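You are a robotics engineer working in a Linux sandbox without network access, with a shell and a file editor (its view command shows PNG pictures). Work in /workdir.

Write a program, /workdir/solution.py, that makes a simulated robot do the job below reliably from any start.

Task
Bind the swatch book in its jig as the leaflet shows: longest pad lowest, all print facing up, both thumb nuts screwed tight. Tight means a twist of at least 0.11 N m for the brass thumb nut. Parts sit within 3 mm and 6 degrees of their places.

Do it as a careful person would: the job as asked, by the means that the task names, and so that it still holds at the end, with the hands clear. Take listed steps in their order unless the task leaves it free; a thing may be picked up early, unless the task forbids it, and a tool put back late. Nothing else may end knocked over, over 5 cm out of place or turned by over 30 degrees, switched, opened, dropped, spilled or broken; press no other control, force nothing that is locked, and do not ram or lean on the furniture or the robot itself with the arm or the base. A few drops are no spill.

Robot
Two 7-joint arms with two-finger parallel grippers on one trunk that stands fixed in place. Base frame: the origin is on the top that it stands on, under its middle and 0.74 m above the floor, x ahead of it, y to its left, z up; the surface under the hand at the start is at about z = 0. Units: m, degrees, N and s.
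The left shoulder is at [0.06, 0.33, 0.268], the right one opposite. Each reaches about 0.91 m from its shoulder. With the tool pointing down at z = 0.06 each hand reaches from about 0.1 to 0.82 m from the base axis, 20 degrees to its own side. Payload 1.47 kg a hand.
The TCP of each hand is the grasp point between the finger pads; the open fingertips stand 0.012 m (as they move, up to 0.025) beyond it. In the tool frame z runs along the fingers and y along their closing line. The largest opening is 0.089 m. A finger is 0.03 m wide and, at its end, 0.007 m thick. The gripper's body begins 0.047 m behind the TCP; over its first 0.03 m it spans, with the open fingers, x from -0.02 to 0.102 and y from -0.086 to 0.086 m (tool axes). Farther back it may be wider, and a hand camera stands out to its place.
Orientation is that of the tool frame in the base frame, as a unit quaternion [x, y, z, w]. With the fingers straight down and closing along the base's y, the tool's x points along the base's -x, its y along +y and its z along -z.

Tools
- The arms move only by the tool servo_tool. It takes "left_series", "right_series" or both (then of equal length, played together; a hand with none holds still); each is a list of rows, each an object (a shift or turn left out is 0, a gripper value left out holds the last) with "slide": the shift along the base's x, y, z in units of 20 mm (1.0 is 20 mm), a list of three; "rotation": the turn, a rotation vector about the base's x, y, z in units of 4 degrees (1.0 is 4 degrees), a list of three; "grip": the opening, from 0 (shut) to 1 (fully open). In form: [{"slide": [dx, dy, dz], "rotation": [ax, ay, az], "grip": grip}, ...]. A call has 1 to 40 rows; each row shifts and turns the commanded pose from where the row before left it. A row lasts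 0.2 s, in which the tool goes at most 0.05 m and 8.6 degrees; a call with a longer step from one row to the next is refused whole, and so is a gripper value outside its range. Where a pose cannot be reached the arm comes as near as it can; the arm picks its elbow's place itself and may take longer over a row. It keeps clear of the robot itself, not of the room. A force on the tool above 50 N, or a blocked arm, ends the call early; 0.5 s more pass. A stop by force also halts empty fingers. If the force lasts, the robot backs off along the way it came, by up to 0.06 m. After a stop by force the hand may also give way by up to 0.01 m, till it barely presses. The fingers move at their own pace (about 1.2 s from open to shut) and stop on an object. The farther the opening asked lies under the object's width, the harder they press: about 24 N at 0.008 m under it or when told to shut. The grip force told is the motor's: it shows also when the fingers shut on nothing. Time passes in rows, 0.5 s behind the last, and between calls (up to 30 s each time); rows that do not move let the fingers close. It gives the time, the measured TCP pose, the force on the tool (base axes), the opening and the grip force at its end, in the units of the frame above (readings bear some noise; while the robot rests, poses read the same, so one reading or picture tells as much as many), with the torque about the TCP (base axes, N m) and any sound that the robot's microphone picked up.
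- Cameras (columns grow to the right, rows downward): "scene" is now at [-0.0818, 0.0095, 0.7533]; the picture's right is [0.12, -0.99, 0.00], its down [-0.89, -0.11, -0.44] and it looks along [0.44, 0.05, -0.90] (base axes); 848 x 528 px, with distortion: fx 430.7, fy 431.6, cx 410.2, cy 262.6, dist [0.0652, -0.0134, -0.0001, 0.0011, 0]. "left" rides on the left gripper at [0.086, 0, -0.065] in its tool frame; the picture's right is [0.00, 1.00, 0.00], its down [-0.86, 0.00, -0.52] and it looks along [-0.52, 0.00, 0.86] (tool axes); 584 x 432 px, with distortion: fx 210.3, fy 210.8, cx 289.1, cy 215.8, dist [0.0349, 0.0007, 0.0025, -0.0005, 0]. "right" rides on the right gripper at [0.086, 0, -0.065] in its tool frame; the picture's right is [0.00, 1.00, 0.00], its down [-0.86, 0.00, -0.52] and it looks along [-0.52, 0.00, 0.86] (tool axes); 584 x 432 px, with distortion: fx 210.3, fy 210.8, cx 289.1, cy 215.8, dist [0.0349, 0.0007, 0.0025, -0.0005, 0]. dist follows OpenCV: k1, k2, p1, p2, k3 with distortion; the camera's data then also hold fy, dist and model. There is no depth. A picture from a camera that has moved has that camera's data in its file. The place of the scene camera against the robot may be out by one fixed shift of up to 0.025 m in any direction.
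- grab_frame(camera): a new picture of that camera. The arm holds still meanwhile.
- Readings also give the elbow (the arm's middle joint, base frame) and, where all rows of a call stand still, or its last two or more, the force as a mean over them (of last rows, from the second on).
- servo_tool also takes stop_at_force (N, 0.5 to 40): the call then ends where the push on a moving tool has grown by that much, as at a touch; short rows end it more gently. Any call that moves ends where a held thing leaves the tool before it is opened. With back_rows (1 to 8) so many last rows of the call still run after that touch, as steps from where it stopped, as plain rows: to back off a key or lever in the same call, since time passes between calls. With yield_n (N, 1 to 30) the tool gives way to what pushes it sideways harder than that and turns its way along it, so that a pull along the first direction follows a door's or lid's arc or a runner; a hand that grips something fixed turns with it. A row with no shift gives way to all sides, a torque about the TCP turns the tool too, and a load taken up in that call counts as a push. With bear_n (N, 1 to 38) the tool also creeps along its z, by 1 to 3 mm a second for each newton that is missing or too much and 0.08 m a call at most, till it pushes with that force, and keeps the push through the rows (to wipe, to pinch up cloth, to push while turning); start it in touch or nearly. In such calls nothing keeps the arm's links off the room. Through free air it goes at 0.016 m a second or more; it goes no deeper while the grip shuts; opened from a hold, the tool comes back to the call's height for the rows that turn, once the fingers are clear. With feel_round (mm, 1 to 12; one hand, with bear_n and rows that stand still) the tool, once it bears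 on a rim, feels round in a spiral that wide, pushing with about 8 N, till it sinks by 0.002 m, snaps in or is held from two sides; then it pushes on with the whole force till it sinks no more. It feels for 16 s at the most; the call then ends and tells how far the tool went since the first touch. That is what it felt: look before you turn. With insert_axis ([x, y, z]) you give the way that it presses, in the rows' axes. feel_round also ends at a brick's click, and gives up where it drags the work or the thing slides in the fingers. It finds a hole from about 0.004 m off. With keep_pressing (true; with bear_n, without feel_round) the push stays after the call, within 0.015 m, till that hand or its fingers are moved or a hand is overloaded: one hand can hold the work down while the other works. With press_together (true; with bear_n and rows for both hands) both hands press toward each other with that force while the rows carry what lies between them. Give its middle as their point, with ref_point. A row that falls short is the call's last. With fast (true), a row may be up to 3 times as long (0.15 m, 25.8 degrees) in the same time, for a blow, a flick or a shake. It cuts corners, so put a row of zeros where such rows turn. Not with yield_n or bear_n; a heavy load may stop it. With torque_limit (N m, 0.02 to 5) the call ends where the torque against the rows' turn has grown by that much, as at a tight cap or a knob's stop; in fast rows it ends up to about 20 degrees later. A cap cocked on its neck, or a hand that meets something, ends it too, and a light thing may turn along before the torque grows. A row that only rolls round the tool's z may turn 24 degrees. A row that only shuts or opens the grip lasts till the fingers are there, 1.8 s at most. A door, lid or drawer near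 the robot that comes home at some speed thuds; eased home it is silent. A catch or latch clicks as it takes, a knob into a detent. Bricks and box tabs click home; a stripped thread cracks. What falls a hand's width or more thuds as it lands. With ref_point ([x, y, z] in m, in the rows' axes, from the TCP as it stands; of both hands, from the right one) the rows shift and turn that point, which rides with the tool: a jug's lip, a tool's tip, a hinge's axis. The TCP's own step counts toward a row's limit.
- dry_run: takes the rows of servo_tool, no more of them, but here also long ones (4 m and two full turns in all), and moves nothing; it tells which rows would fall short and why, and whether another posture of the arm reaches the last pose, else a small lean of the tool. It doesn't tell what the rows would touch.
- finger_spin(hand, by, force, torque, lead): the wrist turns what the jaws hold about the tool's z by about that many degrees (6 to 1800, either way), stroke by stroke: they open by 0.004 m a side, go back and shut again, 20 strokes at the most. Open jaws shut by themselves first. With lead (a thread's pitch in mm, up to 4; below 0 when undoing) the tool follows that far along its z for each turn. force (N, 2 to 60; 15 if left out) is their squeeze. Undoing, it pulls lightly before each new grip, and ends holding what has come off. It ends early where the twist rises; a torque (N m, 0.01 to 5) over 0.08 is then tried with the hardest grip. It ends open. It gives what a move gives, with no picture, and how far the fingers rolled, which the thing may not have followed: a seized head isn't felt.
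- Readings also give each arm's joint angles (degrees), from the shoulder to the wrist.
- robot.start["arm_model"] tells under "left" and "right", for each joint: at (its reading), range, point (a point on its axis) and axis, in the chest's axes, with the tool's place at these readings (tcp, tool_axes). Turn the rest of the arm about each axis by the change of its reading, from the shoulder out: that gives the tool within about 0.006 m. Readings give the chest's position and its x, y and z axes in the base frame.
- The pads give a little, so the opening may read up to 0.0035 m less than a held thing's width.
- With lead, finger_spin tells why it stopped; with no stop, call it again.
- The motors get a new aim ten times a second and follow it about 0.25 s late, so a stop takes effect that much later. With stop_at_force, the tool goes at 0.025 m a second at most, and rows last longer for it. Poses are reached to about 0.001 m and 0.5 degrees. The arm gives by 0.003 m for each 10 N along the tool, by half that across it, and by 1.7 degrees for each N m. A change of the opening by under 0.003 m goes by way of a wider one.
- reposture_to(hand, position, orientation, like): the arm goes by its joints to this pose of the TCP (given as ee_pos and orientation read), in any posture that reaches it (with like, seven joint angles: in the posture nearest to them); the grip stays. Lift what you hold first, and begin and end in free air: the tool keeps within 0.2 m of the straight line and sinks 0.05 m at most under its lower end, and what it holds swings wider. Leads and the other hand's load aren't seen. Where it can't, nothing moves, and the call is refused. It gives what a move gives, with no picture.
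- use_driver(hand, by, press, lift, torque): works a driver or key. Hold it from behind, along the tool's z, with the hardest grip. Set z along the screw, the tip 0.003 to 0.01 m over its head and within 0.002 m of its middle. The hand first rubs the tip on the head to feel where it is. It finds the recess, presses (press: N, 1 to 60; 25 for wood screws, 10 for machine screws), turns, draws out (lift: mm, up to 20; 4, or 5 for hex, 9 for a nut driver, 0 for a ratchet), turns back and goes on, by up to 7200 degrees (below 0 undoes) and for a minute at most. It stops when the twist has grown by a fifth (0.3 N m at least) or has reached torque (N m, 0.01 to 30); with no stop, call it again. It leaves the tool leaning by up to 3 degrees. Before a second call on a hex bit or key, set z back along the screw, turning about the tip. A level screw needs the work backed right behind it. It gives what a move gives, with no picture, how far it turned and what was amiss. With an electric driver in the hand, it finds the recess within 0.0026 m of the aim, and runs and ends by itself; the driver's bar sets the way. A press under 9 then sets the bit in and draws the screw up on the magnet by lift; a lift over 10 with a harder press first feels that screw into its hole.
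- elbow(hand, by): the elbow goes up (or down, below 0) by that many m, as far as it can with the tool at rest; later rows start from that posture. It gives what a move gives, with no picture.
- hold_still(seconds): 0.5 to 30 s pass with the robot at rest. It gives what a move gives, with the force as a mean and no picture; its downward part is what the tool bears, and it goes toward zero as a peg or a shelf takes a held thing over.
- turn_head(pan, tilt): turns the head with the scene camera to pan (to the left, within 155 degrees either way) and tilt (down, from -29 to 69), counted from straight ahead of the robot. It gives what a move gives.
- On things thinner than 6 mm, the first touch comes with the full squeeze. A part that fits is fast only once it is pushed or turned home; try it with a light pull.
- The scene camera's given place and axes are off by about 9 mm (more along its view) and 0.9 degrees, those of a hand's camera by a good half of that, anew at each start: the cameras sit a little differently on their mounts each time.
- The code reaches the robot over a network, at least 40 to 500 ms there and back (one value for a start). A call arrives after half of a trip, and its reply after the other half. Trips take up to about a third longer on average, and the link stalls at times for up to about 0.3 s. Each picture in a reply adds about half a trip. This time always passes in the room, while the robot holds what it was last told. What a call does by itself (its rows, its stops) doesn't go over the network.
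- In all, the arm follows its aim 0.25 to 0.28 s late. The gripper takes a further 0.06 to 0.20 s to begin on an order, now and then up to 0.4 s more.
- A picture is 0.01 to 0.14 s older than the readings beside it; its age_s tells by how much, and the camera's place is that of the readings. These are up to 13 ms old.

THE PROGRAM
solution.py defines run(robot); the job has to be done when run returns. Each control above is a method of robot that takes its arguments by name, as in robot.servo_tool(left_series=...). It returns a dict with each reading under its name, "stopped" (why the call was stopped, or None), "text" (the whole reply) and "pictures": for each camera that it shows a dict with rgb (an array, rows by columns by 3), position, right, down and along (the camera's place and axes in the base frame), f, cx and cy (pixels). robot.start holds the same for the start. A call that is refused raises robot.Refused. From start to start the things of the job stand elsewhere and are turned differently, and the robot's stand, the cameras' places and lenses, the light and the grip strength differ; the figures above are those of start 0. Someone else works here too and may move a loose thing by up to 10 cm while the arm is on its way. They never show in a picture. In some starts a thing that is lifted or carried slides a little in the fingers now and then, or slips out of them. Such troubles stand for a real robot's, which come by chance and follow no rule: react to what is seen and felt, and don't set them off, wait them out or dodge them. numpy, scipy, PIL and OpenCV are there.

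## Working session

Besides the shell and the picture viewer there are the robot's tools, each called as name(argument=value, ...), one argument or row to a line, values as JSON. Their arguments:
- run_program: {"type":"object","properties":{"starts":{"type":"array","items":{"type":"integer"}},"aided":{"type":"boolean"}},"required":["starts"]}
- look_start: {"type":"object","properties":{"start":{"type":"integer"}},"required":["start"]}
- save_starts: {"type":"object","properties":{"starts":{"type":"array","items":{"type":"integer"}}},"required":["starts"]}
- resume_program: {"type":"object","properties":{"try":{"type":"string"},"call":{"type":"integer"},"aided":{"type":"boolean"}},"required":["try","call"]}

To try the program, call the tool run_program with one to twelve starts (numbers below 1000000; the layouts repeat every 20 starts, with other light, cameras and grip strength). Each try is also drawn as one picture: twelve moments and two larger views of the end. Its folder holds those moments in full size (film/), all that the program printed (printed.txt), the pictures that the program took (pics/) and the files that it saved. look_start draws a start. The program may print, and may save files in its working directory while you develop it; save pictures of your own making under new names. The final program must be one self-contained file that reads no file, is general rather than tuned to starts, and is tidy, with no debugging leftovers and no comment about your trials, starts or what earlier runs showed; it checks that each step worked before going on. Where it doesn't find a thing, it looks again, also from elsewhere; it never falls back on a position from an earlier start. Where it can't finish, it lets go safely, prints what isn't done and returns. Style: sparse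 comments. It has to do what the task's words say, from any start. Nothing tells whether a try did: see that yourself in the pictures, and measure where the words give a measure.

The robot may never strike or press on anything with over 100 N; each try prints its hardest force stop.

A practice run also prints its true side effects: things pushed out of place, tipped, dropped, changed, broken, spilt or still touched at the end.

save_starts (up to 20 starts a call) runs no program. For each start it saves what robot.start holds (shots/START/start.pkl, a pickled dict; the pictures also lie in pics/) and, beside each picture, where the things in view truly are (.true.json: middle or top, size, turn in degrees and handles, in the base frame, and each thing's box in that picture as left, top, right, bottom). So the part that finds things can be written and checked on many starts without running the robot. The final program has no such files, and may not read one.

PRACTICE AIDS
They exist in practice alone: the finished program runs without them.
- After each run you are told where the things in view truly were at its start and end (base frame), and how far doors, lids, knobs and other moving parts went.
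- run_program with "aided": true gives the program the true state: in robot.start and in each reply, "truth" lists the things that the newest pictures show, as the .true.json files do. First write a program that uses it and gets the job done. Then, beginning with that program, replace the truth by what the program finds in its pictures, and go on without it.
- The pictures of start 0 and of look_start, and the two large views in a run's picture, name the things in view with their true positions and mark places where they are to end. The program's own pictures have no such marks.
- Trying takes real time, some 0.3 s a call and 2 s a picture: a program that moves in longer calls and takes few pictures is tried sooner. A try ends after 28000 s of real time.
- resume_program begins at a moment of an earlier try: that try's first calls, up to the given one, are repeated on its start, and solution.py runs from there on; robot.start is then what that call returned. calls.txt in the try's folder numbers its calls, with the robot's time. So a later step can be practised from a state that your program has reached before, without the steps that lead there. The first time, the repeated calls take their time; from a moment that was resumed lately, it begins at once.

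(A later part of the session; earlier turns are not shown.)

```bash
cd /workdir && sed -n 1,420p src/3_job.py
```

```text
class Setback(Exception):
    """A step did not work."""


class Lost(Setback):
    """A thing is nowhere to be seen."""


LOOK_HEIGHT, LOOK_LIMIT = 0.13, 0.50
FINE = [10, 6, 4, 2.5, 2, 1.5]
PITCH, THREAD_LENGTH = 0.8, 4.6  # mm
SNUG, TIGHT = 0.14, 0.18  # N m
JIG_X, JIG_Y = (-0.215, 0.038), 0.049
BITE, GIVE = 0.006, 0.0025  # how far the fingertips go below a plate's top, and may press on what is under it


def lying(plate, xy, yaw, z):
    return level(*xy, z, yaw) @ pose(-middle_of(plate))


def along(yaw, wanted):
    """The direction of a line that is nearer to the wanted one."""
    return wanted + wrap(2 * (yaw - wanted)) / 2


def turned(T, point, turn=(0, 0, 0), shift=(0, 0, 0)):
    """A pose turned about one of its own points, and shifted, in its own axes."""
    return T @ pose(np.add(point, shift), turn) @ pose(-np.asarray(point))


def fit_plate(views, plate, start, slack, reaches=FINE, fingers=np.inf):
    """The head's upper edge can be taken for its lower one, so a fit that misses the holes is tried again, further ahead."""
    edges_of = lambda view, T, reach: plate_edges(view, T, plate, reach, fingers=fingers)
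    fits = [fit(views, edges_of, start, slack, reaches)]
    if fits[0].support.get('side', 0) > 0.6 > fits[0].support.get('holes', 1):
        ahead = [fits[0].pose @ pose((share * plate.thickness, 0, 0)) for share in (0.45, 0.8)]
        fits += [fit(views, edges_of, T, slack, FINE[3:]) for T in [start] + ahead]
    return max(fits, key=lambda found: merit(found) + 0.5 * found.support.get('head', 0))


def fit_upright(views, edges_of, start, slack=0.003, rise=1e-5, reaches=FINE[1:]):
    return fit(views, edges_of, start, [slack, slack, rise, 0.01, 0.01, 0.01], reaches)


def merit(found, marks='holes'):
    return found.support.get('side', 0) + found.support.get(marks, 0)


def best_of(fits, score, enough):
    """The first fit that scores enough, else the best one."""
    best = None
    for found in fits:
        best = found if best is None or score(found) > score(best) else best
        if score(best) >= enough:
            break
    return best


def grasp_of(T, x):
    """The tool's pose for gripping across a plate at x, with the camera towards its holes."""
    spot = T @ pose((x, 0, 0))
    if tilt_of(T) < 3:
        spot = level(*spot[:3, 3], yaw_of(T))
    return spot @ pose((0, 0, finger_length(WIDTH) - BITE)) @ FLIP


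def clutter(view, points, plate=None):
    """The share of these points that shows something other than bare table or that plate."""
    pixels = view.project(points)[None]
    other = 1 - sample(view.likeness(plate), pixels) if plate else 1
    return float(np.mean(np.where(view.shows(pixels), ramp(sample(view.hsv[1], pixels), 0.14, 0.26) * other, 0.5)))


def beside(T, near, far):
    """Points just over the table where the fingers come down, from near to far beside the tool."""
    spots = [[x, side * y, 0] for side, x, y in product((-1, 1), np.linspace(-0.02, 0.02, 9), np.linspace(near, far, 5))]
    return apply(level(*T[:2, 3], 0.006, yaw_of(T)), spots)


def stands(nut):
    return nut[2, 2] > 0.95 and nut[2, 3] < NUT_HEIGHT / 2 + 0.0045


def can_tip(held):
    """Whether raising the camera's side of the hand brings the nut in it nearer to upright, and low enough to let go."""
    return bool(held[0, 2] + held[2, 2] > 0.7 and held[0, 3] < -0.004)


class Job:
    def __init__(self, robot):
        self.robot = robot
        self.arms = [Arm(robot, 'left'), Arm(robot, 'right')]
        self.views, self.lookouts = [], 0
        self.jigs, self.hints, self.balked = {}, {}, []
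        self.bound, self.fastened, self.tight = [], set(), set()
        self.screwers = {}
        self.carried = None

    @property
    def stack(self):
        return sum(plate.thickness for plate in self.bound)

    @property
    def jig(self):
        return next(iter(self.jigs.values()))

    # Getting about and finding things

    def go(self, arm, target, **options):
        for other in self.arms:
            if other is not arm:
                other.park()
        if arm.parked or abs(arm.joints[2]) > 35:
            arm.unfold(np.clip(bearing(target[:2, 3] - arm.base), -45, 45), 0.33, 0.24, np.clip(arm.roll(target), -160, 160))
        return arm.travel(target, **options)

    def hands_for(self, xy, yaw):
        return sorted(self.arms, key=lambda arm: arm.effort(upright(xy, 0, yaw)))

    def look_at(self, arm, xy, yaw, z=LOOK_HEIGHT, grip=OPEN):
        self.go(arm, upright(clear_of_robot([min(xy[0], LOOK_LIMIT), xy[1]]), z, yaw), grip=grip)
        return arm.look()

    def look_around(self):
        """New pictures of the table by the head and both hands, each time from another place."""
        x, y, yaw = [(0.33, 0.29, 90), (0.30, 0.10, 90), (0.30, 0.52, 90), (0.36, 0.20, 10)][self.lookouts % 4]
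        self.lookouts += 1
        for arm in self.arms:
            arm.park()
        self.views = [View(self.robot.grab_frame(camera='scene')['pictures']['scene'])]
        for arm in self.arms:
            self.views.append(self.look_at(arm, (x, y * arm.sign), yaw, 0.30, WIDE))

    def search(self, name, sight, examine):
        """Examines the sightings of a thing, the best first, and looks around anew till one is confirmed."""
        for lap in range(5):
            if lap or not self.views:
                self.look_around()
            sightings = sorted((s for view in self.views for s in sight(view)), key=lambda s: -s.score)
            if name in self.hints:
                sightings.insert(0, self.hints.pop(name))
            tried = []
            for seen in sightings:
                if len(tried) < 4 and 0.03 < seen.xy[0] < 0.72 and all(distance(seen.xy, xy) > 0.04 for xy in tried):
                    tried.append(seen.xy)
                    log(name, 'lap', lap, round(seen.score, 2), np.round(seen.xy, 3), round(seen.yaw))  #D
                    found = examine(seen)
                    if found:
                        return found
        raise Lost(f'the {name} was not found')

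    def attempt(self, step, *arguments, tries=9):
        for remaining in reversed(range(tries)):
            try:
                return step(*arguments)
            except (Setback, self.robot.Refused) as trouble:
                print(f'Setback: {trouble}')
                log(f'SETBACK {trouble}')  #D
                self.let_go()
                if not remaining or isinstance(trouble, Lost):
                    raise Setback(str(trouble))

    def let_go(self):
        """Puts what a hand still carries back where it came from, and lifts the hands clear."""
        if self.carried:
            (arm, grasp, opening), self.carried = self.carried, None
            if arm.gap > 0.008:
                arm.travel(backed(grasp, 0.04))
                arm.move(grasp, step=0.003, stop_at_force=4)
            arm.grip(opening)
        for arm in self.arms:
            if arm.aim[2, 3] < TRAVEL_HEIGHT - 0.01:
                arm.rise()

    def check_hold(self, arm, name, width):
        if arm.gap < width - 0.005:
            (_, _, opening), self.carried = self.carried, None
            self.hints[name] = Sighting(1, arm.pose[:2, 3], yaw_of(arm.pose))
            arm.grip(opening)
            raise Setback(f'the {name} slipped out of the fingers')

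    # The jig

    def find_jig(self):
        sight = lambda view: sight_plates(view, BACK_COVER, BACK_COVER_TOP)
        [jig] = self.search('back cover', sight, self.examine_jig)
        for arm in reversed(self.arms):
            if not any(self.calibrate(arm, turned(jig, middle_of(BACK_COVER), (0, 0, turn))) for turn in (0, 180, 3, 183)):
                raise Setback(f'the {arm.side} camera could not measure the posts')
            jig = self.jigs[arm]

    def jigs_in(self, view, xy):
        """The back cover near a place, either way round."""
        fits = [fit([view], jig_edges, lying(BACK_COVER, seen.xy, seen.yaw + turn, BACK_COVER_TOP),
                    [0.008, 0.008, 1e-4, 0.05, 0.05, 3], FINE[:4])
                for seen in sight_plates(view, BACK_COVER, BACK_COVER_TOP)[:2] if distance(seen.xy, xy) < 0.06
                for turn in (0, 180)]
        for found in fits: show('  jig?', found)  #D
        return [found for found in fits if found.support.get('side', 0) > 0.5]

    def examine_jig(self, seen):
        fits = self.jigs_in(self.look_at(self.arms[1], seen.xy, along(seen.yaw, 90), 0.15), seen.xy)
        fits = [found for found in fits if found.support.get('posts', 0) > 0.1]
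        return fits and [max(fits, key=lambda found: found.support['posts']).pose]

    def calibrate(self, arm, jig):
        """Measures the posts and how the hand's camera sits on its mount, from five places; tells whether it could."""
        views = []
        for back, z, turn in ((0.07, 0.15, 0), (0.04, 0.12, -80), (-0.01, 0.09, 0), (0.04, 0.085, 0), (0.08, 0.085, 0)):
            yaw = yaw_of(jig) + turn
            views.append(self.look_at(arm, jig[:2, 3] - back * heading(yaw), yaw, z))
            if len(views) == 1:
                poses = [found.pose for found in self.jigs_in(views[0], apply(jig, middle_of(BACK_COVER)))]
                jig = next((T for T in poses if distance(T[:, 3], jig[:, 3]) < 0.06), jig)
        found = fit(views, jig_edges, jig, [0.008, 0.008, 1e-4, 0.05, 0.05, 3], [20, 14] + FINE, calibrate=True)
        show('jig ' + arm.side, found); log('  mount', np.round(found.mount[:3, 3] * 1e3, 2), np.round(turn_of(found.mount), 2))  #D
        if min(found.support.get(group, 0) for group in ('side', 'head', 'posts')) > 0.55:
            arm.mount, self.jigs[arm] = found.mount, found.pose
        return arm in self.jigs

    def track_posts(self, arm, view):
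        """The book has some play in the jig."""
        found = fit_upright([view], both_posts_edges, self.jigs[arm], 0.001, reaches=FINE[2:])
        log('  posts', np.round((inv(self.jigs[arm]) @ found.pose)[:2, 3] * 1e3, 2), brief(found))  #D
        if found.support.get('posts', 0) > 0.75:
            shift = pose((inv(self.jigs[arm]) @ found.pose)[:3, 3] * [1, 1, 0])
            self.jigs = {hand: jig @ shift for hand, jig in self.jigs.items()}

    def off_jig(self, xy):
        """The shortest way from the jig's outline to a place, in the jig's axes."""
        x, y, _ = apply(inv(self.jig), [*xy[:2], 0])
        return np.array([x - np.clip(x, *JIG_X), y - np.clip(y, -JIG_Y, JIG_Y)])

    def ground(self, points):
        """The height of the jig or the book under these points."""
        x, y, _ = apply(inv(self.jig), points).T
        ground = BACK_COVER_TOP * ((x > JIG_X[0]) & (x < JIG_X[1]) & (abs(y) < JIG_Y))
        for plate in self.bound:
            ground += plate.thickness * (abs(x - middle_of(plate)[0]) < plate.length / 2 + 0.002) * (abs(y) < WIDTH / 2 + 0.002)
        for side in (-1, 1):
            radius, height = (0.01, self.stack + NUT_HEIGHT) if side in self.fastened else (0.0045, POST_LENGTH)
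            ground[np.hypot(x, y - side * HOLE_SIDE) < radius] = BACK_COVER_TOP + height
        return ground

    def lack(self, points):
        """How much higher these points would have to be to clear the table, the jig and the book."""
        return (self.ground(points) - points[:, 2]).max()

    # Pads and cover

    def on_posts(self, plate, T):
        error = inv(self.jig) @ T
        return np.linalg.norm(error[:2, 3]) < 0.004 and abs(yaw_of(error)) < 5 and error[2, 3] - plate.thickness < POST_LENGTH - 0.003

    def find_plate(self, plate):
        top = REST_TOP + plate.thickness
        return self.search(plate.name, lambda view: sight_plates(view, plate, top), lambda seen: self.examine_plate(plate, seen))

    def plate_in(self, views, plate, xy):
        """The fit of a plate near a place; it may lie flat, or aslant on other things."""
        def starts():
            for view in views:
                for seen in [s for s in sight_plates(view, plate, top) if distance(s.xy, xy) < 0.2][:1]:
                    yield [lying(plate, seen.xy, seen.yaw + turn, top) for turn in (0, 180)]
                    yield poses_from_corners(view, plate, seen.outline)
            for seen in [s for s in sight_plates(views[0], plate, 0.03) if distance(s.xy, xy) < 0.2][:1]:
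                for tilt in ((0, 0, 0), (25, 0, 0), (-25, 0, 0), (0, -15, 0), (0, 15, 0)):
                    yield [turned(lying(plate, seen.xy, seen.yaw + turn, 0.03), middle_of(plate), tilt) for turn in (0, 180)]

        top = REST_TOP + plate.thickness
        slack = [0.008, 0.008, 0.015, 10, 10, 3]
        score = lambda found: self.worth(plate, found)
        found = best_of((max((fit_plate(views, plate, start, slack, [14] + FINE) for start in group), key=score)
                         for group in starts() if group), score, 1.7)
        if found: show(f'  hover{len(views)}', found)  #D
        return found

    def worth(self, plate, found):
        return merit(found, 'head' if self.on_posts(plate, found.pose) else 'holes') * (-0.004 < found.pose[2, 3] < 0.1)

    def examine_plate(self, plate, seen):
        """Measures a plate from above, and also from the side unless it plainly lies flat."""
        for z in (LOOK_HEIGHT, LOOK_HEIGHT, 0.17, 0.11):
            yaw = along(seen.yaw, yaw_of(self.jig))
            arm = self.hands_for(seen.xy, yaw)[0]
            view = self.look_at(arm, seen.xy, yaw, z)
            near = [s for s in sight_plates(view, plate, REST_TOP + plate.thickness) if distance(s.xy, seen.xy) < 0.2]
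            if not near or near[0].xy[0] > 0.66:
                return None
            centred, seen = distance(near[0].xy, arm.pose[:, 3]) < 0.08, near[0]
            found = self.plate_in([view], plate, seen.xy)
            if self.worth(plate, found) < 1.6 or tilt_of(found.pose) > 2:
                if not centred and distance(clear_of_robot(seen.xy), arm.pose[:, 3]) > 0.04 and seen.xy[0] < LOOK_LIMIT:
                    continue
                aside = 0.06 * heading(yaw - 90) * (1 if arm.pose[0, 3] < 0.4 else -1)
                found = self.plate_in([view, self.look_at(arm, arm.pose[:2, 3] + aside, yaw, z)], plate, seen.xy)
            if self.worth(plate, found) > 1.3:
                self.hints[plate.name] = Sighting(1, apply(found.pose, middle_of(plate))[:2], yaw_of(found.pose))
                return arm, found.pose, view

    def slide(self, arm, name, spot, shift):
        """Slides a thing with the fingertips on a spot of its top, leaning them where that is close to the arm's base."""
        point, yaw = spot[:3, 3], yaw_of(spot)
        log('  slide', name, np.round(point, 3), np.round(shift, 3))  #D
        self.go(arm, upright(clear_of_robot(point), LOOK_HEIGHT, yaw), grip=SHUT)
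        axis = np.array([*heading(yaw), 0]) * -np.sign(heading(yaw + 90) @ (point[:2] - arm.base))
        for lean in (0, 25, 35, 45):
            touch = backed(pose(point, lean * axis) @ upright((0, 0), 0, yaw), finger_length(0))
            way = [raised(backed(touch, 0.05), 0.02), raised(touch, 0.014)]
            if arm.reaches(*way, touch, pose((*shift, 0)) @ touch):
                break
        else:
            raise Setback(f'the {name} is out of reach')
        arm.move(*way)
        if not arm.move(raised(touch, -0.004), step=0.0015, stop_at_force=2.5):
            pressed = raised(arm.aim, -0.0012)
            arm.move(pressed, pose((*shift, 0)) @ pressed, step=0.003, **({} if lean else {'bear_n': 5}))
            log('  dragged', lean, arm.force)  #D
        arm.move(raised(backed(arm.aim, 0.02), 0.035))
        self.hints[name] = Sighting(1, point[:2] + shift, yaw)
        self.balked = []

    def draw_out(self, arm, plate, T, view, shift):
        """Slides a plate along the rails of its rest, or first a plate that is in its way."""
        middle, length = apply(T, middle_of(plate)), np.linalg.norm(shift)
        for other in PLATES[len(self.bound):]:
            for seen in sight_plates(view, other, middle[2])[:other != plate]:
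                ahead, aside = (seen.xy - middle[:2]) @ shift / length, (seen.xy - middle[:2]) @ T[:2, 0]
                lacking = length + WIDTH + 0.024 - ahead
                if seen.score > 0.4 and ahead > 0.03 and abs(aside) < 0.1 and lacking > 0.004:
                    arm, T, view = self.find_plate(other)
                    return self.draw_out(arm, other, T, view, shift / length * (lacking + 0.006))
        self.slide(arm, plate.name, T @ pose(middle_of(plate)), shift)

    def way_out(self, plate, T, view):
        """The shortest slide after which a plate lies on bare table, in reach and with room for the fingers."""
        flat = level(*T[:2, 3], 0.004, yaw_of(T))
        face = apply(flat, [[x, y, 0] for x, y in product(np.linspace(HOLE_INSET - plate.length, HOLE_INSET, 16), np.linspace(-0.03, 0.03, 7))])
        middle = flat @ pose(middle_of(plate))
        room = beside(middle, 0.03, 0.05)

        def cost(shift):
            shift = np.array([*shift, 0])
            over_jig = [np.mean(self.ground(face + share * shift) > 0) for share in (0, 0.3, 0.6, 1)]
            stuck = 2 * (max(over_jig) > over_jig[0]) + (over_jig[-1] > 0) + self.ground(room + shift).any()
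            end = middle[:3, 3] + shift
            remote = distance(end, clear_of_robot(end)) + max(0, end[0] - 0.48)
            crowding = clutter(view, room + shift, plate) + clutter(view, face + shift, plate)
            return np.linalg.norm(shift) + stuck + 4 * remote + 0.4 * crowding

        return min((length * heading(angle) for length, angle in product((0.025, 0.04, 0.06, 0.08, 0.11), range(0, 360, 20))), key=cost)

    def plate_grasps(self, plate, T, view):
        """The grasps that have room for the fingers, the one nearest to the plate's middle first."""
        T = raised(T, max(0, plate.thickness - apply(T, corners_of(plate))[:, 2].min()))
        choices = []
        for offset in np.arange(-0.024, 0.061, 0.012):
            x = middle_of(plate)[0] + offset
            grasp = grasp_of(T, x)
            body = apply(grasp, [[0, side * 0.086, -0.04] for side in (-1, 1)])
            grasp = raised(grasp, max(0, self.lack(body) + 0.001, self.lack(fingertips(grasp, WIDTH, 0.066, 0.073)) - GIVE))
            bite = -apply(inv(T), fingertips(grasp, WIDTH))[:, 2].mean()
            crowding = clutter(view, beside(grasp, 0.033, 0.046), plate) * (grasp[2, 3] < finger_length(WIDTH) + 0.008)
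            if -0.088 < x < -0.026 and bite > 0.0045 and all(distance(grasp[:, 3], other[:, 3]) > 0.02 for other in self.balked):
                choices.append((abs(offset) + 10 * (BITE - bite) + 0.3 * crowding, grasp))
        return [grasp for _, grasp in sorted(choices, key=lambda choice: choice[0])]

    def pick_plate(self, arm, plate, T, view):
        """Grips a plate and gives its pose in the hand, or nothing where it first had to be slid."""
        hover = None
        for _ in range(4):
            grasps = self.plate_grasps(plate, T, view)[:3]
            grasp = next((grasp for grasp in grasps if arm.reaches(*arm.route(backed(grasp, 0.035)), grasp)), None)
            if grasp is None:
                return self.free_plate(arm, plate, T, view)
            if hover is not None and distance(backed(grasp, 0.035)[:, 3], hover[:, 3]) < 0.014:
                break
            hover = backed(grasp, 0.035)
            arm.travel(hover, grip=OPEN)
            found = fit_plate([arm.look()], plate, T, [0.003, 0.003, 0.004, 3, 3, 2], [16] + FINE)
            show('  low', found)  #D
            if merit(found) < 1.15:
                raise Setback(f'the {plate.name} has moved')
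            T = found.pose
        arm.move(backed(grasp, 0.03), backed(grasp, 0.018))
        if arm.move(grasp, step=0.004, stop_at_force=5) and arm.pose[2, 3] > grasp[2, 3] + 0.0008:
            arm.move(grasp, stop_at_force=5)
        if arm.pose[2, 3] < grasp[2, 3] + 0.0025:
            arm.grip(0.5)
        log('  grip', np.round((inv(grasp) @ arm.pose)[:3, 3] * 1e3, 1), arm.gap, arm.force)  #D
        if abs(arm.gap - WIDTH) > 0.004:
            self.balked.append(grasp)
            arm.grip(OPEN)
            arm.move(backed(grasp, 0.035))
            raise Setback(f'the {plate.name} was not gripped')
        self.carried, self.balked = (arm, grasp, OPEN), []
        held = inv(arm.pose) @ T
        if tilt_of(T) > 3:
            top = max(corners_of(plate), key=lambda corner: apply(T, corner)[2])
            arm.move(level(*apply(T, top), yaw_of(T)) @ pose(-top) @ inv(held), step=0.01)
        return held

    def free_plate(self, arm, plate, T, view):
        middle = apply(T, middle_of(plate))
        offset = middle[:2] - arm.base
        on_rest = tilt_of(T) < 8 and middle[2] - plate.thickness > REST_TOP - 0.005 and self.off_jig(middle).any()
        if on_rest and np.linalg.norm(offset) < 0.21:
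            outward = T[:2, 1] * np.sign(T[:2, 1] @ offset)
            needed = np.sqrt(0.21 ** 2 - min(0.2, abs(T[:2, 0] @ offset)) ** 2) - outward @ offset
            self.draw_out(arm, plate, T, view, outward * np.clip(needed, 0.02, 0.1))
        else:
            self.slide(arm, plate.name, T @ pose(middle_of(plate)), self.way_out(plate, T, view))

    def in_hand(self, arm, plate, held):
        """Measures how the plate sits in the fingers now."""
        view = arm.look()
        self.check_hold(arm, plate.name, WIDTH)
        between = inv(held)[:3, 3] * [1, 0, 0]
```

```bash
cd /workdir && sed -n 420,900p src/3_job.py
```

```text
        between = inv(held)[:3, 3] * [1, 0, 0]
        starts = (turned(arm.pose @ held, between, (0, pitch, 0), (slide, 0, 0))
                  for slide, pitch in [(0, 0), (0.008, 0), (-0.008, 0), (0, 10), (0, -10), (0, 22), (0, -22)])
        found = best_of((fit_plate([view], plate, start, [0.006, 0.002, 0.006, 1.5, 6, 1], [24, 16] + FINE, between[0]) for start in starts),
                        merit, 1.45)
        now = inv(arm.pose) @ found.pose
        log('  held', np.round((FLIP @ now @ pose(between))[:3, 3] * 1e3, 1), np.round(turn_of(FLIP @ now), 1), 'off', np.round((inv(self.jigs[arm]) @ found.pose)[:3, 3] * 1e3, 1), brief(found), arm.gap)  #D
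        if merit(found) < 1.15 or tilt_of(now) > 15:
            raise Setback(f'the {plate.name} sits badly in the fingers')
        return now

    def thread(self, arm, plate, held):
        """Carries a plate over the posts, lowers it down them and lets go."""
        at = lambda height: raised(self.jigs[arm], height + plate.thickness) @ inv(held)
        height = lambda: (inv(self.jigs[arm]) @ arm.pose @ held)[2, 3] - plate.thickness
        landing = self.stack + BITE - plate.thickness - 0.0005
        for _ in range(4):
            arm.move(*arm.route(at(POST_LENGTH + 0.03)))
            held = self.in_hand(arm, plate, held)
            if arm.stopped or not all(arm.move(at(POST_LENGTH + above)) for above in (0.014, 0.01)):
                continue
            held = self.in_hand(arm, plate, held)
            if not all(arm.move(at(POST_LENGTH + above)) for above in (0.006, 0.003)):
                self.check_hold(arm, plate.name, WIDTH)
                continue
            arm.move(at(landing), step=0.002, stop_at_force=3.5)
            for _ in range(3):
                log('  down to', round(height() * 1e3, 1), round((height() - self.stack) * 1e3, 1), arm.force)  #D
                self.check_hold(arm, plate.name, WIDTH)
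                if height() < landing + 0.0015:
                    break
                arm.move(*spiral(arm.aim, 0.001), at(landing), step=0.002, stop_at_force=5)
            found = fit_plate([arm.look()], plate, arm.pose @ held, [1e-5, 0.002, 0.003, 1.5, 4, 1], [16] + FINE, inv(held)[0, 3])
            self.check_hold(arm, plate.name, WIDTH)
            log('  lowered', np.round((inv(self.jigs[arm]) @ found.pose)[:3, 3] * 1e3, 1), brief(found))  #D
            if found.support.get('side', 0) > 0.55 and self.on_posts(plate, found.pose):
                log('  release at', round((height() - self.stack) * 1e3, 1), arm.force)  #D
                self.carried = None
                return arm.grip(OPEN)
        raise Setback(f'the {plate.name} did not go onto the posts')

    def bind(self, plate):
        for _ in range(8):
            arm, T, view = self.find_plate(plate)
            if self.on_posts(plate, T):
                break
            held = self.pick_plate(arm, plate, T, view)
            if held is not None:
                self.thread(arm, plate, held)
                break
        else:
            raise Setback(f'the {plate.name} could not be got at')
        self.seat(arm, plate)
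        self.bound.append(plate)

    def press_home(self, arm, place):
        """Works a plate down the posts with the fingertips; tells whether it is felt to lie on the stack."""
        touch = upright(apply(place, [-0.021, 0, 0]), place[2, 3] + finger_length(0), yaw_of(place))
        arm.move(raised(touch, TRAVEL_HEIGHT - touch[2, 3]), grip=SHUT)
        arm.grip(SHUT)
        for lap in range(4):
            arm.move(*(spiral(arm.aim, 0.002) if lap else []), raised(touch, -0.003), step=0.003, stop_at_force=12 if lap else 5)
            log('  pressed to', round((arm.pose[2, 3] - touch[2, 3]) * 1e3, 1), arm.force)  #D
            if arm.pose[2, 3] < touch[2, 3] + 0.0012:
                break
        home = arm.pose[2, 3] < touch[2, 3] + 0.0012
        arm.rise()
        return home

    def seat(self, arm, plate):
        """Checks that the plate lies flat and straight on the stack, and puts that right."""
        middle, felt = middle_of(plate), False
        self.hints[plate.name] = Sighting(1, apply(self.jig, middle)[:2], yaw_of(self.jig))
        for remaining in (3, 2, 1, 0):
            view = self.look_at(arm, apply(self.jigs[arm], middle), yaw_of(self.jigs[arm]), TRAVEL_HEIGHT)
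            self.track_posts(arm, view)
            place = raised(self.jigs[arm], self.stack + plate.thickness)
            found = fit_plate([view], plate, place, [0.003, 0.003, 0.006, 1.5, 3, 2], [16] + FINE)
            if merit(found, 'head') < 1.3:
                found = self.plate_in([view], plate, apply(place, middle)) or found
            log('  seat', np.round((inv(place) @ found.pose)[:3, 3] * 1e3, 1), np.round(turn_of(inv(place) @ found.pose), 1), brief(found))  #D
            if merit(found, 'head') < 1.1 or not self.on_posts(plate, found.pose):
                break
            error = inv(place) @ found.pose
            if not felt and (error[2, 3] > 0.0025 or plate == PLATES[-1]):
                felt = self.press_home(arm, place)
            elif abs(yaw_of(error)) * plate.length > 0.16 and remaining:
                self.square(arm, place, middle[0], 0.004)
            else:
                return
        raise Setback(f'the {plate.name} is not seated on the stack')

    def square(self, arm, top, x, depth):
        """Squeezes the sides of the stack, so deep under its top, to line the plates up."""
        grasp = top @ pose((x, 0, finger_length(WIDTH) - depth)) @ FLIP
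        self.go(arm, raised(grasp, depth + 0.008), grip=OPEN)
        if arm.move(grasp, step=0.004, stop_at_force=5):
            arm.grip(0.6)
            arm.grip(OPEN)
        arm.rise()

    def square_book(self):
        arm = next((arm for arm in self.arms if not arm.parked), self.arms[0])
        self.square(arm, raised(self.jigs[arm], self.stack), -0.05, self.stack - 0.001)

    # Thumb nuts

    def loose_nuts(self, view):
        posts = apply(self.jig, [[0, side * HOLE_SIDE, POST_LENGTH] for side in (-1, 1)])
        return [seen._replace(score=seen.score * (1 - 0.5 * ramp(seen.xy[0], 0.5, 0.6)) * (1 if self.off_jig(seen.xy).any() else 0.6))
                for seen in sight_nuts(view) if all(distance(ray_to(view, seen, post[2])[0], post) > 0.007 for post in posts)]

    def nut_places(self, views):
        """Where the rays to brass patches meet at a height at which a nut can rest; a pictured nut is higher."""
        heights, places = np.arange(0, 0.065, 0.001), []
        sightings = [[ray_to(view, seen, heights) for seen in self.loose_nuts(view)] for view in views]
        for first, second in combinations(sightings, 2):
            for a, b in product(first, second):
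                gaps = np.linalg.norm(a - b, axis=1)
                place = (a + b)[gaps.argmin()] / 2
                resting = 0.001 < -self.lack(place[None]) < (0.012 if place[0] > 0.52 else 0.026)
                if gaps.min() < 0.004 and resting and all(distance(place, other) > 0.008 for other in places):
                    places.append(place)
        return places

    def examine_nut(self, seen):
        """Measures where a nut is and which way up."""
        arm = self.hands_for(seen.xy, 90)[0]
        views = [self.look_at(arm, seen.xy, 90, LOOK_HEIGHT, WIDE)]
        near = [s for s in self.loose_nuts(views[0]) if distance(s.xy, seen.xy) < 0.14]
        if not near:
            return None
        xy = max(near, key=lambda s: s.score - 3 * distance(s.xy, seen.xy)).xy
        views += [self.look_at(arm, xy + [0, ahead], 90, 0.09, WIDE) for ahead in (0.02, -0.07)]
        for place in sorted(self.nut_places(views[::-1]), key=lambda place: distance(place, xy))[:4]:
            found = fit_nut(views[1:], place)
            log('  nut?', np.round(place * 1e3), np.round(found.pose[:3, 3] * 1e3, 1), round(bearing(found.pose[:, 2])), round(tilt_of(found.pose)), brief(found))  #D
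            T, view = found.pose, views[2]
            on_print = T[2, 3] > self.jig[2, 3] + self.stack + 0.003
            if found.support.get('nut', 0) > (0.42 if on_print else 0.55) and self.lack(T[None, :3, 3]) < 0:
                if tilt_of(T) > 45:
                    yaw = along(bearing(T[:, 2]), bearing(T[:2, 3] - arm.base))
                    view = self.look_at(arm, T[:2, 3] + 0.02 * heading(yaw), yaw, 0.09, WIDE)
                T = top_up(view, T)
                self.hints['thumb nut'] = Sighting(1, T[:2, 3])
                return (level(*T[:2, 3], NUT_HEIGHT / 2, 0) if stands(T) else T), views[2]

    def nut_grasps(self, T, view):
        """Hands and poses for gripping a nut, the roomiest first; close to its base an arm has to lean."""
        on_table = self.off_jig(T[:, 3]).any()
        yaws = range(0, 360, 30) if tilt_of(T) < 45 else bearing(T[:, 2]) + np.arange(0, 360, 90)
        stances = [(0, offset) for offset in (0, 0.007, -0.007, 0.011, -0.011)] + [(12, 0), (24, 0)] * bool(on_table)
        choices = []
        for arm, yaw, (lean, offset) in product(self.arms, yaws, stances):
            lift = max(-0.0025 if T[2, 2] > 0.7 else -0.004, 0.015 * np.sin(np.radians(lean)) - 0.0055)
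            tips = level(*T[:3, 3], yaw) @ pose((offset, 0, lift), (0, lean, 0))
            grasp = backed(tips @ FLIP, finger_length(NUT_WIDTH))
            body = apply(grasp, [[x, y, -0.04] for x in np.arange(0.02, 0.11, 0.01) for y in np.arange(-0.04, 0.05, 0.01)])
            fingers = fingertips(grasp, NUT_WIDTH, 0.034)
            if self.lack(np.vstack([body, fingers])) > -0.0005:
                continue
            crowding = 0.1 * sum(self.lack(fingers + [*(0.004 * heading(angle)), 0]) > 0 for angle in range(0, 360, 60))
            crowding += on_table * (2 * clutter(view, beside(tips, 0.018, 0.03)) + clutter(view, beside(tips, 0.03, 0.046)))
            camera, wrist = apply(grasp, [[0.1, 0, 0], [0, 0, -0.2]])
            cramped = 0.5 * (ramp(camera[0], 0.44, 0.62) + ramp(distance(camera, clear_of_robot(camera)), 0, 0.15))
            cramped += 1.5 * ramp(distance(wrist, arm.base), 0.225, 0.17) + ramp(distance(wrist, arm.base), 0.56, 0.7)
            cramped += 0.5 * ramp(abs(arm.roll(grasp)), 150, 175)
            tried = sum(abs(wrap(2 * (yaw - yaw_of(other)))) < 70 for other in self.balked)
            useful = offset == 0 if T[2, 2] > 0.7 else can_tip(inv(grasp) @ T)
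            choices.append((arm.effort(grasp) + crowding + cramped + 0.008 * lean + 10 * abs(offset) + tried
                            + 0.7 * (on_table and not useful), arm, grasp))
        choices.sort(key=lambda choice: choice[0])
        first = choices and choices[0][1]
        return [c[1:] for c in choices if c[1] is first][:10] + [c[1:] for c in choices if c[1] is not first][:6]

    def free_nut(self, T, view):
        """Draws a nut out of a corner in which the fingers have no room."""
        rim = apply(T, rings(NUT_PROFILE))[:, 2]
        lane = np.array([[x, y, 0] for x, y in product(np.linspace(0.011, 0.045, 10), np.linspace(-0.007, 0.007, 5))])

        def cost(yaw):
            points = apply(level(*T[:3, 3], yaw), lane)
            steps = self.ground(points) - rim.min()
            remote = distance(points[-1], clear_of_robot(points[-1])) + max(0, points[-1, 0] - 0.48)
            return clutter(view, points) + 3 * np.mean((steps > 0.003) | (steps < -0.015)) + 10 * remote

        yaw = min(range(0, 360, 15), key=cost)
        spot = level(*(T[:2, 3] - 0.006 * heading(yaw)), rim.max(), along(yaw, 45))
        self.slide(self.hands_for(T[:2, 3], yaw_of(spot))[0], 'thumb nut', spot, 0.035 * heading(yaw))

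    def pick_nut(self, T, view):
        """Grips a nut and gives the hand and the nut's pose in it, or nothing where it first had to be slid."""
        for arm, grasp in self.nut_grasps(T, view) if len(self.balked) < 2 else ():
            if arm.parked:
                self.look_at(arm, T[:2, 3], yaw_of(grasp))
            if arm.reaches(*arm.route(backed(grasp, 0.08)), grasp):
                break
        else:
            return self.free_nut(T, view)
        log('  nut grasp', arm.side, round(yaw_of(grasp)), round(tilt_of(grasp)), np.round((inv(grasp) @ T)[0, 3] * 1e3), np.round((inv(grasp) @ T)[:3, 2], 1))  #D
        self.balked.append(grasp)
        arm.travel(backed(grasp, 0.08), grip=NARROW)
        for above in (0.025, 0.012, 0.0):
            if not arm.move(backed(grasp, above), step=0.005, stop_at_force=5) and arm.pose[2, 3] > grasp[2, 3] + 0.002:
                raise Setback('the hand met something at the thumb nut')
            if stands(T):
                found = fit_upright([arm.look()], nut_edges, T)
                show('  nut', found)  #D
                if found.support.get('nut', 0) > 0.45 and distance(found.pose[:, 3], T[:, 3]) < 0.005:
                    grasp, T = pose((*(found.pose - T)[:2, 3], 0)) @ grasp, found.pose
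                elif above > 0.02:
                    raise Setback('the thumb nut has moved')
        held = inv(arm.pose) @ (level(*T[:3, 3], yaw_of(grasp)) if stands(T) else T)
        held[1, 3] = 0
        arm.grip(SHUT)
        if not NUT_HEIGHT - 0.002 < arm.gap < NUT_WIDTH + 0.0025:
            arm.grip(NARROW)
            raise Setback('the thumb nut was not gripped')
        self.carried, self.balked = (arm, grasp, NARROW), []
        return arm, held

    def carrying_height(self, xy):
        return TRAVEL_HEIGHT - 0.045 * ramp(np.linalg.norm(self.off_jig(xy)), 0.03, 0.07)

    def set_down(self, arm, held, view):
        """Puts a nut on bare table; where the grasp allows it, the wrist tips it over by a quarter turn."""
        pitches = [pose(turn=(0, angle, 0)) for angle in np.linspace(0, 60 * can_tip(held), 3)]
        tool = arm.aim @ pitches[-1]
        lowest = min(fingertips(tool, NUT_WIDTH)[:, 2].min(), apply(tool @ held, rings(NUT_PROFILE))[:, 2].min())
        start = apply(tool @ held, [0, 0, 0])[:2]
        hand = np.array([[*(0.055 * heading(a)), z] for z in (-0.06, -0.1, -0.14, -0.18, -0.22) for a in range(0, 360, 30)])
        choices = []
        for xy in map(np.array, product(np.arange(0.21, 0.46, 0.03), start[1] + np.arange(-0.18, 0.19, 0.03))):
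            crowding = clutter(view, rings([(radius, 0.004) for radius in (0.01, 0.02, 0.03, 0.04)]) + [*xy, 0])
            cramped = ramp(np.linalg.norm(self.off_jig(xy)), 0.06, 0.03) + ramp(distance(xy, arm.base), 0.3, 0.24)
            for turn in range(0, 360, 30):
                place = level(*xy, 0.001, turn) @ pose((*-start, -lowest)) @ tool
                wrist = apply(place, [0, 0, -0.25])
                struck = ((self.ground(apply(place, hand)) > 0) & (apply(place, hand)[:, 2] < 0.07)).any()
                awkward = ramp(abs(distance(wrist, arm.base) - 0.38), 0.13, 0.2) + ramp(max(wrist[0], apply(place, [0.1, 0, 0])[0]), 0.46, 0.52)
                cost = distance(xy, start) + 3 * crowding + cramped + struck + awkward + 0.002 * abs(arm.roll(place))
                choices.append((cost, place))
        for _, place in sorted(choices, key=lambda choice: choice[0])[:20]:
            above = [raised(place @ inv(pitches[-1]) @ pitch, 0.03) for pitch in pitches]
            way = arm.route(above[0], self.carrying_height) + above[1:] + [raised(place, 0.012)]
            if arm.reaches(*way, place):
                break
        else:
            raise Setback('there is no place to turn the thumb nut over')
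        log('  set down', np.round(place[:3, 3], 3), round(yaw_of(place)), round(tilt_of(place)), round(_, 2))  #D
        if arm.move(*way, step=0.02):
            arm.move(place, step=0.003, stop_at_force=4)
        self.check_hold(arm, 'thumb nut', NUT_HEIGHT)
        log('  put', np.round((arm.pose - place)[:3, 3] * 1e3, 1), arm.joints)  #D
        self.carried = None
        self.hints['thumb nut'] = Sighting(1, apply(place @ held, [0, 0, 0])[:2])
        arm.grip(NARROW)
        arm.move(*above[::-1], raised(above[0], 0.03))

    def take_nut(self):
        """Takes up a nut, top up and in the middle of the fingers; one that has fallen is first stood on the table."""
        for _ in range(8):
            T, view = self.search('thumb nut', self.loose_nuts, self.examine_nut)
            picked = self.pick_nut(T, view)
            if not picked:
                continue
            arm, held = picked
            if stands(T) and abs(held[0, 3]) < 0.004:
                return arm, held
            self.set_down(arm, held, view)
        raise Setback('the thumb nut could not be stood up')

    def post(self, arm, side):
        return self.jigs[arm] @ pose((0, side * HOLE_SIDE, POST_LENGTH))

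    def put_nut(self, side):
        """Sets a nut on the tip of its post."""
        arm, held = self.take_nut()
        self.screwers[side] = arm
        held = held @ pose((0, 0, -NUT_HEIGHT / 2))
        at = lambda x, z: post @ pose((x, 0, z)) @ inv(held)
        for turn in (0, -50, 50, -90):
            post = self.post(arm, side) @ pose(turn=(0, 0, turn))
            if arm.reaches(*arm.route(at(-0.012, 0.02), self.carrying_height), at(0, 0)):
                break
        arm.move(*arm.route(at(-0.012, 0.02), self.carrying_height), step=0.02)
        view = arm.look()
        self.check_hold(arm, 'thumb nut', NUT_WIDTH)
        found = fit_upright([view], post_edges, post, 0.001, reaches=FINE[2:])
        log('  post', np.round((inv(post) @ found.pose)[:2, 3] * 1e3, 2), brief(found))  #D
        if found.support.get('posts', 0) > 0.6:
            post = found.pose
        for z in (0.01, 0.006, 0.003, -0.003):
            arm.move(at(0, z), step=0.01 if z > 0 else 0.001)
            self.check_hold(arm, 'thumb nut', NUT_WIDTH)
        # A nut that has caught must not be lifted again: it would take the book along.
        log('  nut depth', np.round((inv(post) @ arm.pose @ held)[:3, 3] * 1e3, 2), arm.force)  #D
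        if (post - arm.pose @ held)[2, 3] < 0.0018 and not arm.feel_in():
            raise Setback('the thumb nut did not go onto its post')
        log('  nut depth', np.round((inv(post) @ arm.pose @ held)[:3, 3] * 1e3, 2), arm.force)  #D
        self.carried = None
        self.hints['thumb nut'] = Sighting(1, post[:2, 3], 0)
        if tilt_of(arm.pose) > 3:
            arm.grip(NARROW)
            arm.move(backed(arm.aim, 0.03))

    def nut_gap(self, side):
        """How far a nut on that post stands above the front cover, if there is one."""
        arm = self.screwers[side]
        post = self.post(arm, side)
        view = self.look_at(arm, post[:2, 3], yaw_of(post), TRAVEL_HEIGHT, WIDE)
        seat = raised(post, self.stack - POST_LENGTH + NUT_HEIGHT / 2)
        found = best_of((fit_upright([view], nut_edges, raised(seat, gap), 0.0003, 0.004) for gap in (0, 0.004)),
                        lambda found: found.support.get('nut', 0), 0.8)
        log('  nut gap', np.round((inv(seat) @ found.pose)[:3, 3] * 1e3, 2), brief(found))  #D
        if found.support.get('nut', 0) > 0.55 and distance(found.pose[:, 3], post[:, 3]) < 0.003:
            return found.pose[2, 3] - seat[2, 3]

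    def screw(self, side, torque, calls):
        """Turns a nut till the twist rises to the torque; gives the degrees that took, or nothing."""
        arm, rolled = self.screwers[side], 0
        post = self.post(arm, side)
        lowest = self.jigs[arm][2, 3] + self.stack + finger_length(NUT_WIDTH) + 0.0045
        if distance(arm.aim[:, 3], post[:, 3]) > 0.005 or arm.aim[2, 3] > lowest + 0.015:
            self.go(arm, upright(post[:2, 3], lowest + 0.018, yaw_of(post)), grip=NARROW)
            arm.move(upright(post[:2, 3], lowest, yaw_of(post)), step=0.005, stop_at_force=5)
        for _ in range(calls):
            rolled += arm.spin(900, torque=torque, lead=PITCH)
            if arm.stopped:
                break
            arm.move(upright(post[:2, 3], max(lowest, arm.aim[2, 3]), yaw_of(arm.aim)))
        risen = 'rose' in (arm.stopped or '')
        arm.rise(grip=NARROW)
        return rolled if risen else None

    def fasten(self, side):
        if side not in self.screwers or self.nut_gap(side) is None:
            self.put_nut(side)
        rolled = self.screw(side, SNUG, 5)
        if rolled is None:
            raise Setback('the thumb nut did not take hold')
        if rolled < 0.75 * 360 * THREAD_LENGTH / PITCH:
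            gap = self.nut_gap(side)
            if gap is None or gap > 0.003:
                raise Setback('the thumb nut is not screwed down')
        self.hints.pop('thumb nut', None)
        self.fastened.add(side)

    def tighten(self, side):
        if self.screw(side, TIGHT, 1) is None and self.screw(side, SNUG, 1) is None:
            raise Setback('the thumb nut did not become tight')
        self.tight.add(side)

    def run(self):
        try:
            self.find_jig()
            for plate in PLATES:
                self.attempt(self.bind, plate)
            self.attempt(self.square_book)
            for side in (-1, 1):
                self.attempt(self.fasten, side)
            for side in (1, -1):
                self.attempt(self.tighten, side, tries=2)
            print('The swatch book is bound and both thumb nuts are tight.')
        except Setback as trouble:
            missing = [f'placing the {plate.name}' for plate in PLATES[len(self.bound):]]
            missing += [f'tightening {2 - len(self.tight)} of the 2 thumb nuts']
            print(f'Stopped: {trouble}. Not done: {", ".join(missing)}.')
        for arm in self.arms:
            arm.park()


def run(robot):
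    Job(robot).run()
```

```bash
cd /workdir && cat dev/chaos.py dev/drops.sh dev/debug.py dev/util.py dev/at.py dev/t6.py; ls runs; nproc
```

```text
def truth_of(robot, side, word):
    t = robot.grab_frame(camera=side).get('truth') or []
    t = t['things'] if isinstance(t, dict) and 'things' in t else t
    return [(x['centre'], x['yaw'], x['tilt'], x['foot_top_z']) for x in t if word in x['name']]


class Chaos(Job):
    DROPS = 2
    def thread(self, arm, plate, held):
        n = self.drops.get(plate.name, 0)
        if n >= self.DROPS:
            return Job.thread(self, arm, plate, held)
        self.drops[plate.name] = n + 1
        rng = self.rng
        target = raised(self.jigs[arm], POST_LENGTH + 0.03 + plate.thickness) @ inv(held)
        kind = rng.random()
        if kind < 0.7:
            away = arm.aim[:2, 3] - target[:2, 3]
            if np.linalg.norm(away) < 0.12: away = heading(rng.uniform(0, 360))
            off = away / np.linalg.norm(away) * rng.uniform(0, 0.11)
            target = pose((*off, 0)) @ target @ pose(turn=(0, 0, rng.normal(0, 10)))
        elif kind < 0.8:
            target = raised(target, -rng.uniform(0.005, 0.025))
        else:
            target = upright(clear_of_robot(arm.aim[:2, 3] + rng.normal(0, 0.04, 2)), 0.1, yaw_of(arm.aim) + rng.normal(0, 10))
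        arm.move(*arm.route(target))
        self.check_hold(arm, plate.name, WIDTH)
        v = rng.normal(0, 0.3, 2) * (rng.random() < 0.5)
        arm.note(self.robot.servo_tool(**{arm.side + '_series': [{'grip': OPEN, 'slide': [*v, 0.01]}, {'slide': [*v, 0.01]}, {}]}))
        self.carried = None
        self.hints[plate.name] = Sighting(1, arm.pose[:2, 3], yaw_of(arm.pose))
        arm.rise(0.13)
        t = truth_of(self.robot, arm.side, plate.name.split()[0])
        log('DROP', plate.name, n, 'calls', [(np.round((inv(self.jig) @ [*c, 1])[:3] * 1e3), y, ti, f) for c, y, ti, f in t])
        raise Setback('')

    def attempt(self, step, *a, tries=9):
        return Job.attempt(self, step, *a, tries=tries + 3)

    def fasten(self, side):
        raise Lost('end of test')


def run(robot):
    global print
    print = lambda *a: a[0].startswith('Setback') or __import__('builtins').print(*a)
    job = Chaos(robot)
    job.drops = {}
    job.rng = np.random.default_rng(int(abs(robot.start['pictures']['scene']['position'][0]) * 1e7))
    job.run()
#!/bin/bash
grep -E "DROP|SETBACK the|hover2|^  low |^  slide|dragged|^  grip|dry|seat" $1/log.txt | sed -E 's/ +/ /g; s/array//g; s/he[0-9.]+ //; s/ calls//; s/hand would fall short//; s/SETBACK the [a-z]+ (pad|cover)/!!/; s/^ seat.*/ seat/; s/^ dry.*/ dry/; s/\[ /[/g; s/^ (low|hover2) \[[-0-9. ]+ ([-0-9.]+) ?\]/ \1 z\2/' | cut -c1-90 | awk '/DROP/{printf "\n"} {printf "%s |", $0}' | cut -c1-${2:-600}; echo


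np.set_printoptions(suppress=True, linewidth=220)
def log(*a):
    with open('log.txt', 'a') as f: f.write(" ".join(map(str, a)) + "\n")
def brief(F): return ' '.join(f'{k[:2]}{v:.2f}' for k, v in F.support.items())
def show(name, F):
    log(name, np.round(F.pose[:3, 3] * 1e3, 1), np.round(turn_of(inv(level(0, 0, 0, yaw_of(F.pose))) @ F.pose)[:2], 1), round(yaw_of(F.pose), 1), brief(F))
import json,sys,glob,os,time,pickle
sys.path.insert(0,'/workdir/dev')
from mont import mont
for _f in sorted(glob.glob('/workdir/src/*.py')): exec(open(_f).read())
exec(open("/workdir/dev/debug.py").read()); log=print
np.set_printoptions(suppress=True,linewidth=200,precision=2)
def pic(path,m=np.eye(4)):
    d=json.load(open(path.replace('.png','.json')));d['rgb']=cv2.imread(path)[...,::-1].copy();return View(d,m)
def drawfit(v,edges,T,sc=2,box=None):
    im=cv2.resize(v.rgb[...,::-1].copy(),None,fx=sc,fy=sc,interpolation=cv2.INTER_CUBIC)
    for e in edges:
        for p,q,f in zip(v.project(apply(T,e.points)),e.pixels,e.found):
            cv2.circle(im,tuple(np.round((p+.5)*sc-.5).astype(int).tolist()),0 if sc<4 else 1,(0,255,0),-1)
            if f: cv2.circle(im,tuple(np.round((q+.5)*sc-.5).astype(int).tolist()),0 if sc<4 else 1,(0,0,255),-1)
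    if box is not None: im=im[box[1]*sc:box[3]*sc,box[0]*sc:box[2]*sc]
    return im
import re
def runinfo(d):
    t=open(d+('/log.txt' if os.path.exists(d+'/log.txt') else '/printed.txt')).read()
    M,J={},{}
    for m in re.finditer(r'jig (left|right) \[(.*?)\] \[.*?\] ([-\d.]+).*\n  mount \[(.*?)\] \[(.*?)\]',t):
        p=np.array(m[2].split(),float)/1e3
        J[m[1]]=level(*p,float(m[3])); M[m[1]]=pose(np.array(m[4].split(),float)/1e3,np.array(m[5].split(),float))
    return M,J
def pics(d):
    M,J=runinfo(d)
    for f in sorted(glob.glob(d+'/pics/*.png')):
        side=f.split('_')[-1][:-4]
        if side=='scene': continue
        j=json.load(open(f[:-4]+'.json'))
        G=pose(j['position']);G[:3,:3]=np.array([j['right'],j['down'],j['along']]).T
        yield f,side,G@inv(CAMERA),M.get(side,np.eye(4)),J.get(side)
def callof(d,n):
    """call number of picture n"""
    ps=[int(os.path.basename(f)[:3]) for f in sorted(glob.glob(d+'/pics/*.png')) if not os.path.basename(f).startswith('000')]
    cs=[l.split() for l in open(d+'/calls.txt') if 'grab_frame' in l]
    return cs[ps.index(n)][:2]
# at.py run out t1 t2 ... : the pictures taken first after these robot times
import sys,glob,os
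sys.path.insert(0,'/workdir/dev')
from mont import mont
d=sys.argv[1]
ps=[f for f in sorted(glob.glob(d+'/pics/*.png')) if not os.path.basename(f).startswith('000')]
cs=[l.split() for l in open(d+'/calls.txt') if 'grab_frame' in l]
import re
ts=[float(re.search(r'([\d.]+) ?s',' '.join(c))[1]) for c in cs]
out=[]
for t in sys.argv[3:]:
    k=0
    if '+' in t: t,k=t.split('+')
    i=next(i for i,x in enumerate(ts) if x>=float(t))+int(k); out.append(ps[i]); print(ps[i],cs[i][:3])
mont('v/a.png',out,int(sys.argv[2]),1.0 if len(out)<5 else 0.75)
import sys; sys.path.insert(0,'/workdir/dev')
from util import *
d='runs/029_start7'
M,J=runinfo(d)
fs=[f for f,side,tool,m,j in pics(d) if side=='left' and not f.endswith('000_left.png') and 338<float(callof(d,int(os.path.basename(f)[:3]))[1])<349]
print(fs)
V=[pic(f,M['left']) for f in fs]
plate=PLATES[2]; T=level(0.2091,0.1064,0.0045,83.9)
ims=[]
for v in V:
    for sl in ([0.003,0.003,1e-4,0.1,0.1,2],[0.008,0.008,0.015,10,10,3]):
        F=fit_plate([v],plate,T,sl,[14]+FINE); show('one',F)
    F=fit_plate([v],plate,T,[0.003,0.003,1e-4,0.1,0.1,2],FINE[3:])
    p=v.project(apply(T,[-0.01,0,0])).astype(int)
    ims.append(drawfit(v,plate_edges(v,F.pose,plate,6)+plate_edges(v,F.pose,plate,2)[-1:],F.pose,4,(p[0]-55,p[1]-45,p[0]+55,p[1]+75)))
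for sl in ([0.003,0.003,1e-4,0.1,0.1,2],[0.008,0.008,0.015,10,10,3]):
    show('two',fit_plate(V[:2],plate,T,sl,[14]+FINE)); show('two narrow',fit_plate(V[:2],plate,T,sl,FINE[3:]))
cv2.imwrite('v/a.png',np.hstack(ims))
002_start0
003_start0
004_start0
005_start0
006_start18
007_start10
008_start10
009_start10
010_start10
011_start10
012_start18
012_start19
013_start1
013_start2
013_start3
013_start4
013_start5
013_start6
013_start7
013_start8
014_start2
015_start2
016_start2
017_start1
018_start1
019_start2
019_start5
019_start6
019_start8
020_start11
020_start9
021_start9
022_start11
022_start9
023_start11
023_start9
024_start0
025_start12
025_start15
025_start17
025_start9
026_start0
027_start13
027_start16
028_start13
028_start14
028_start16
029_start13
029_start3
029_start7
2
```

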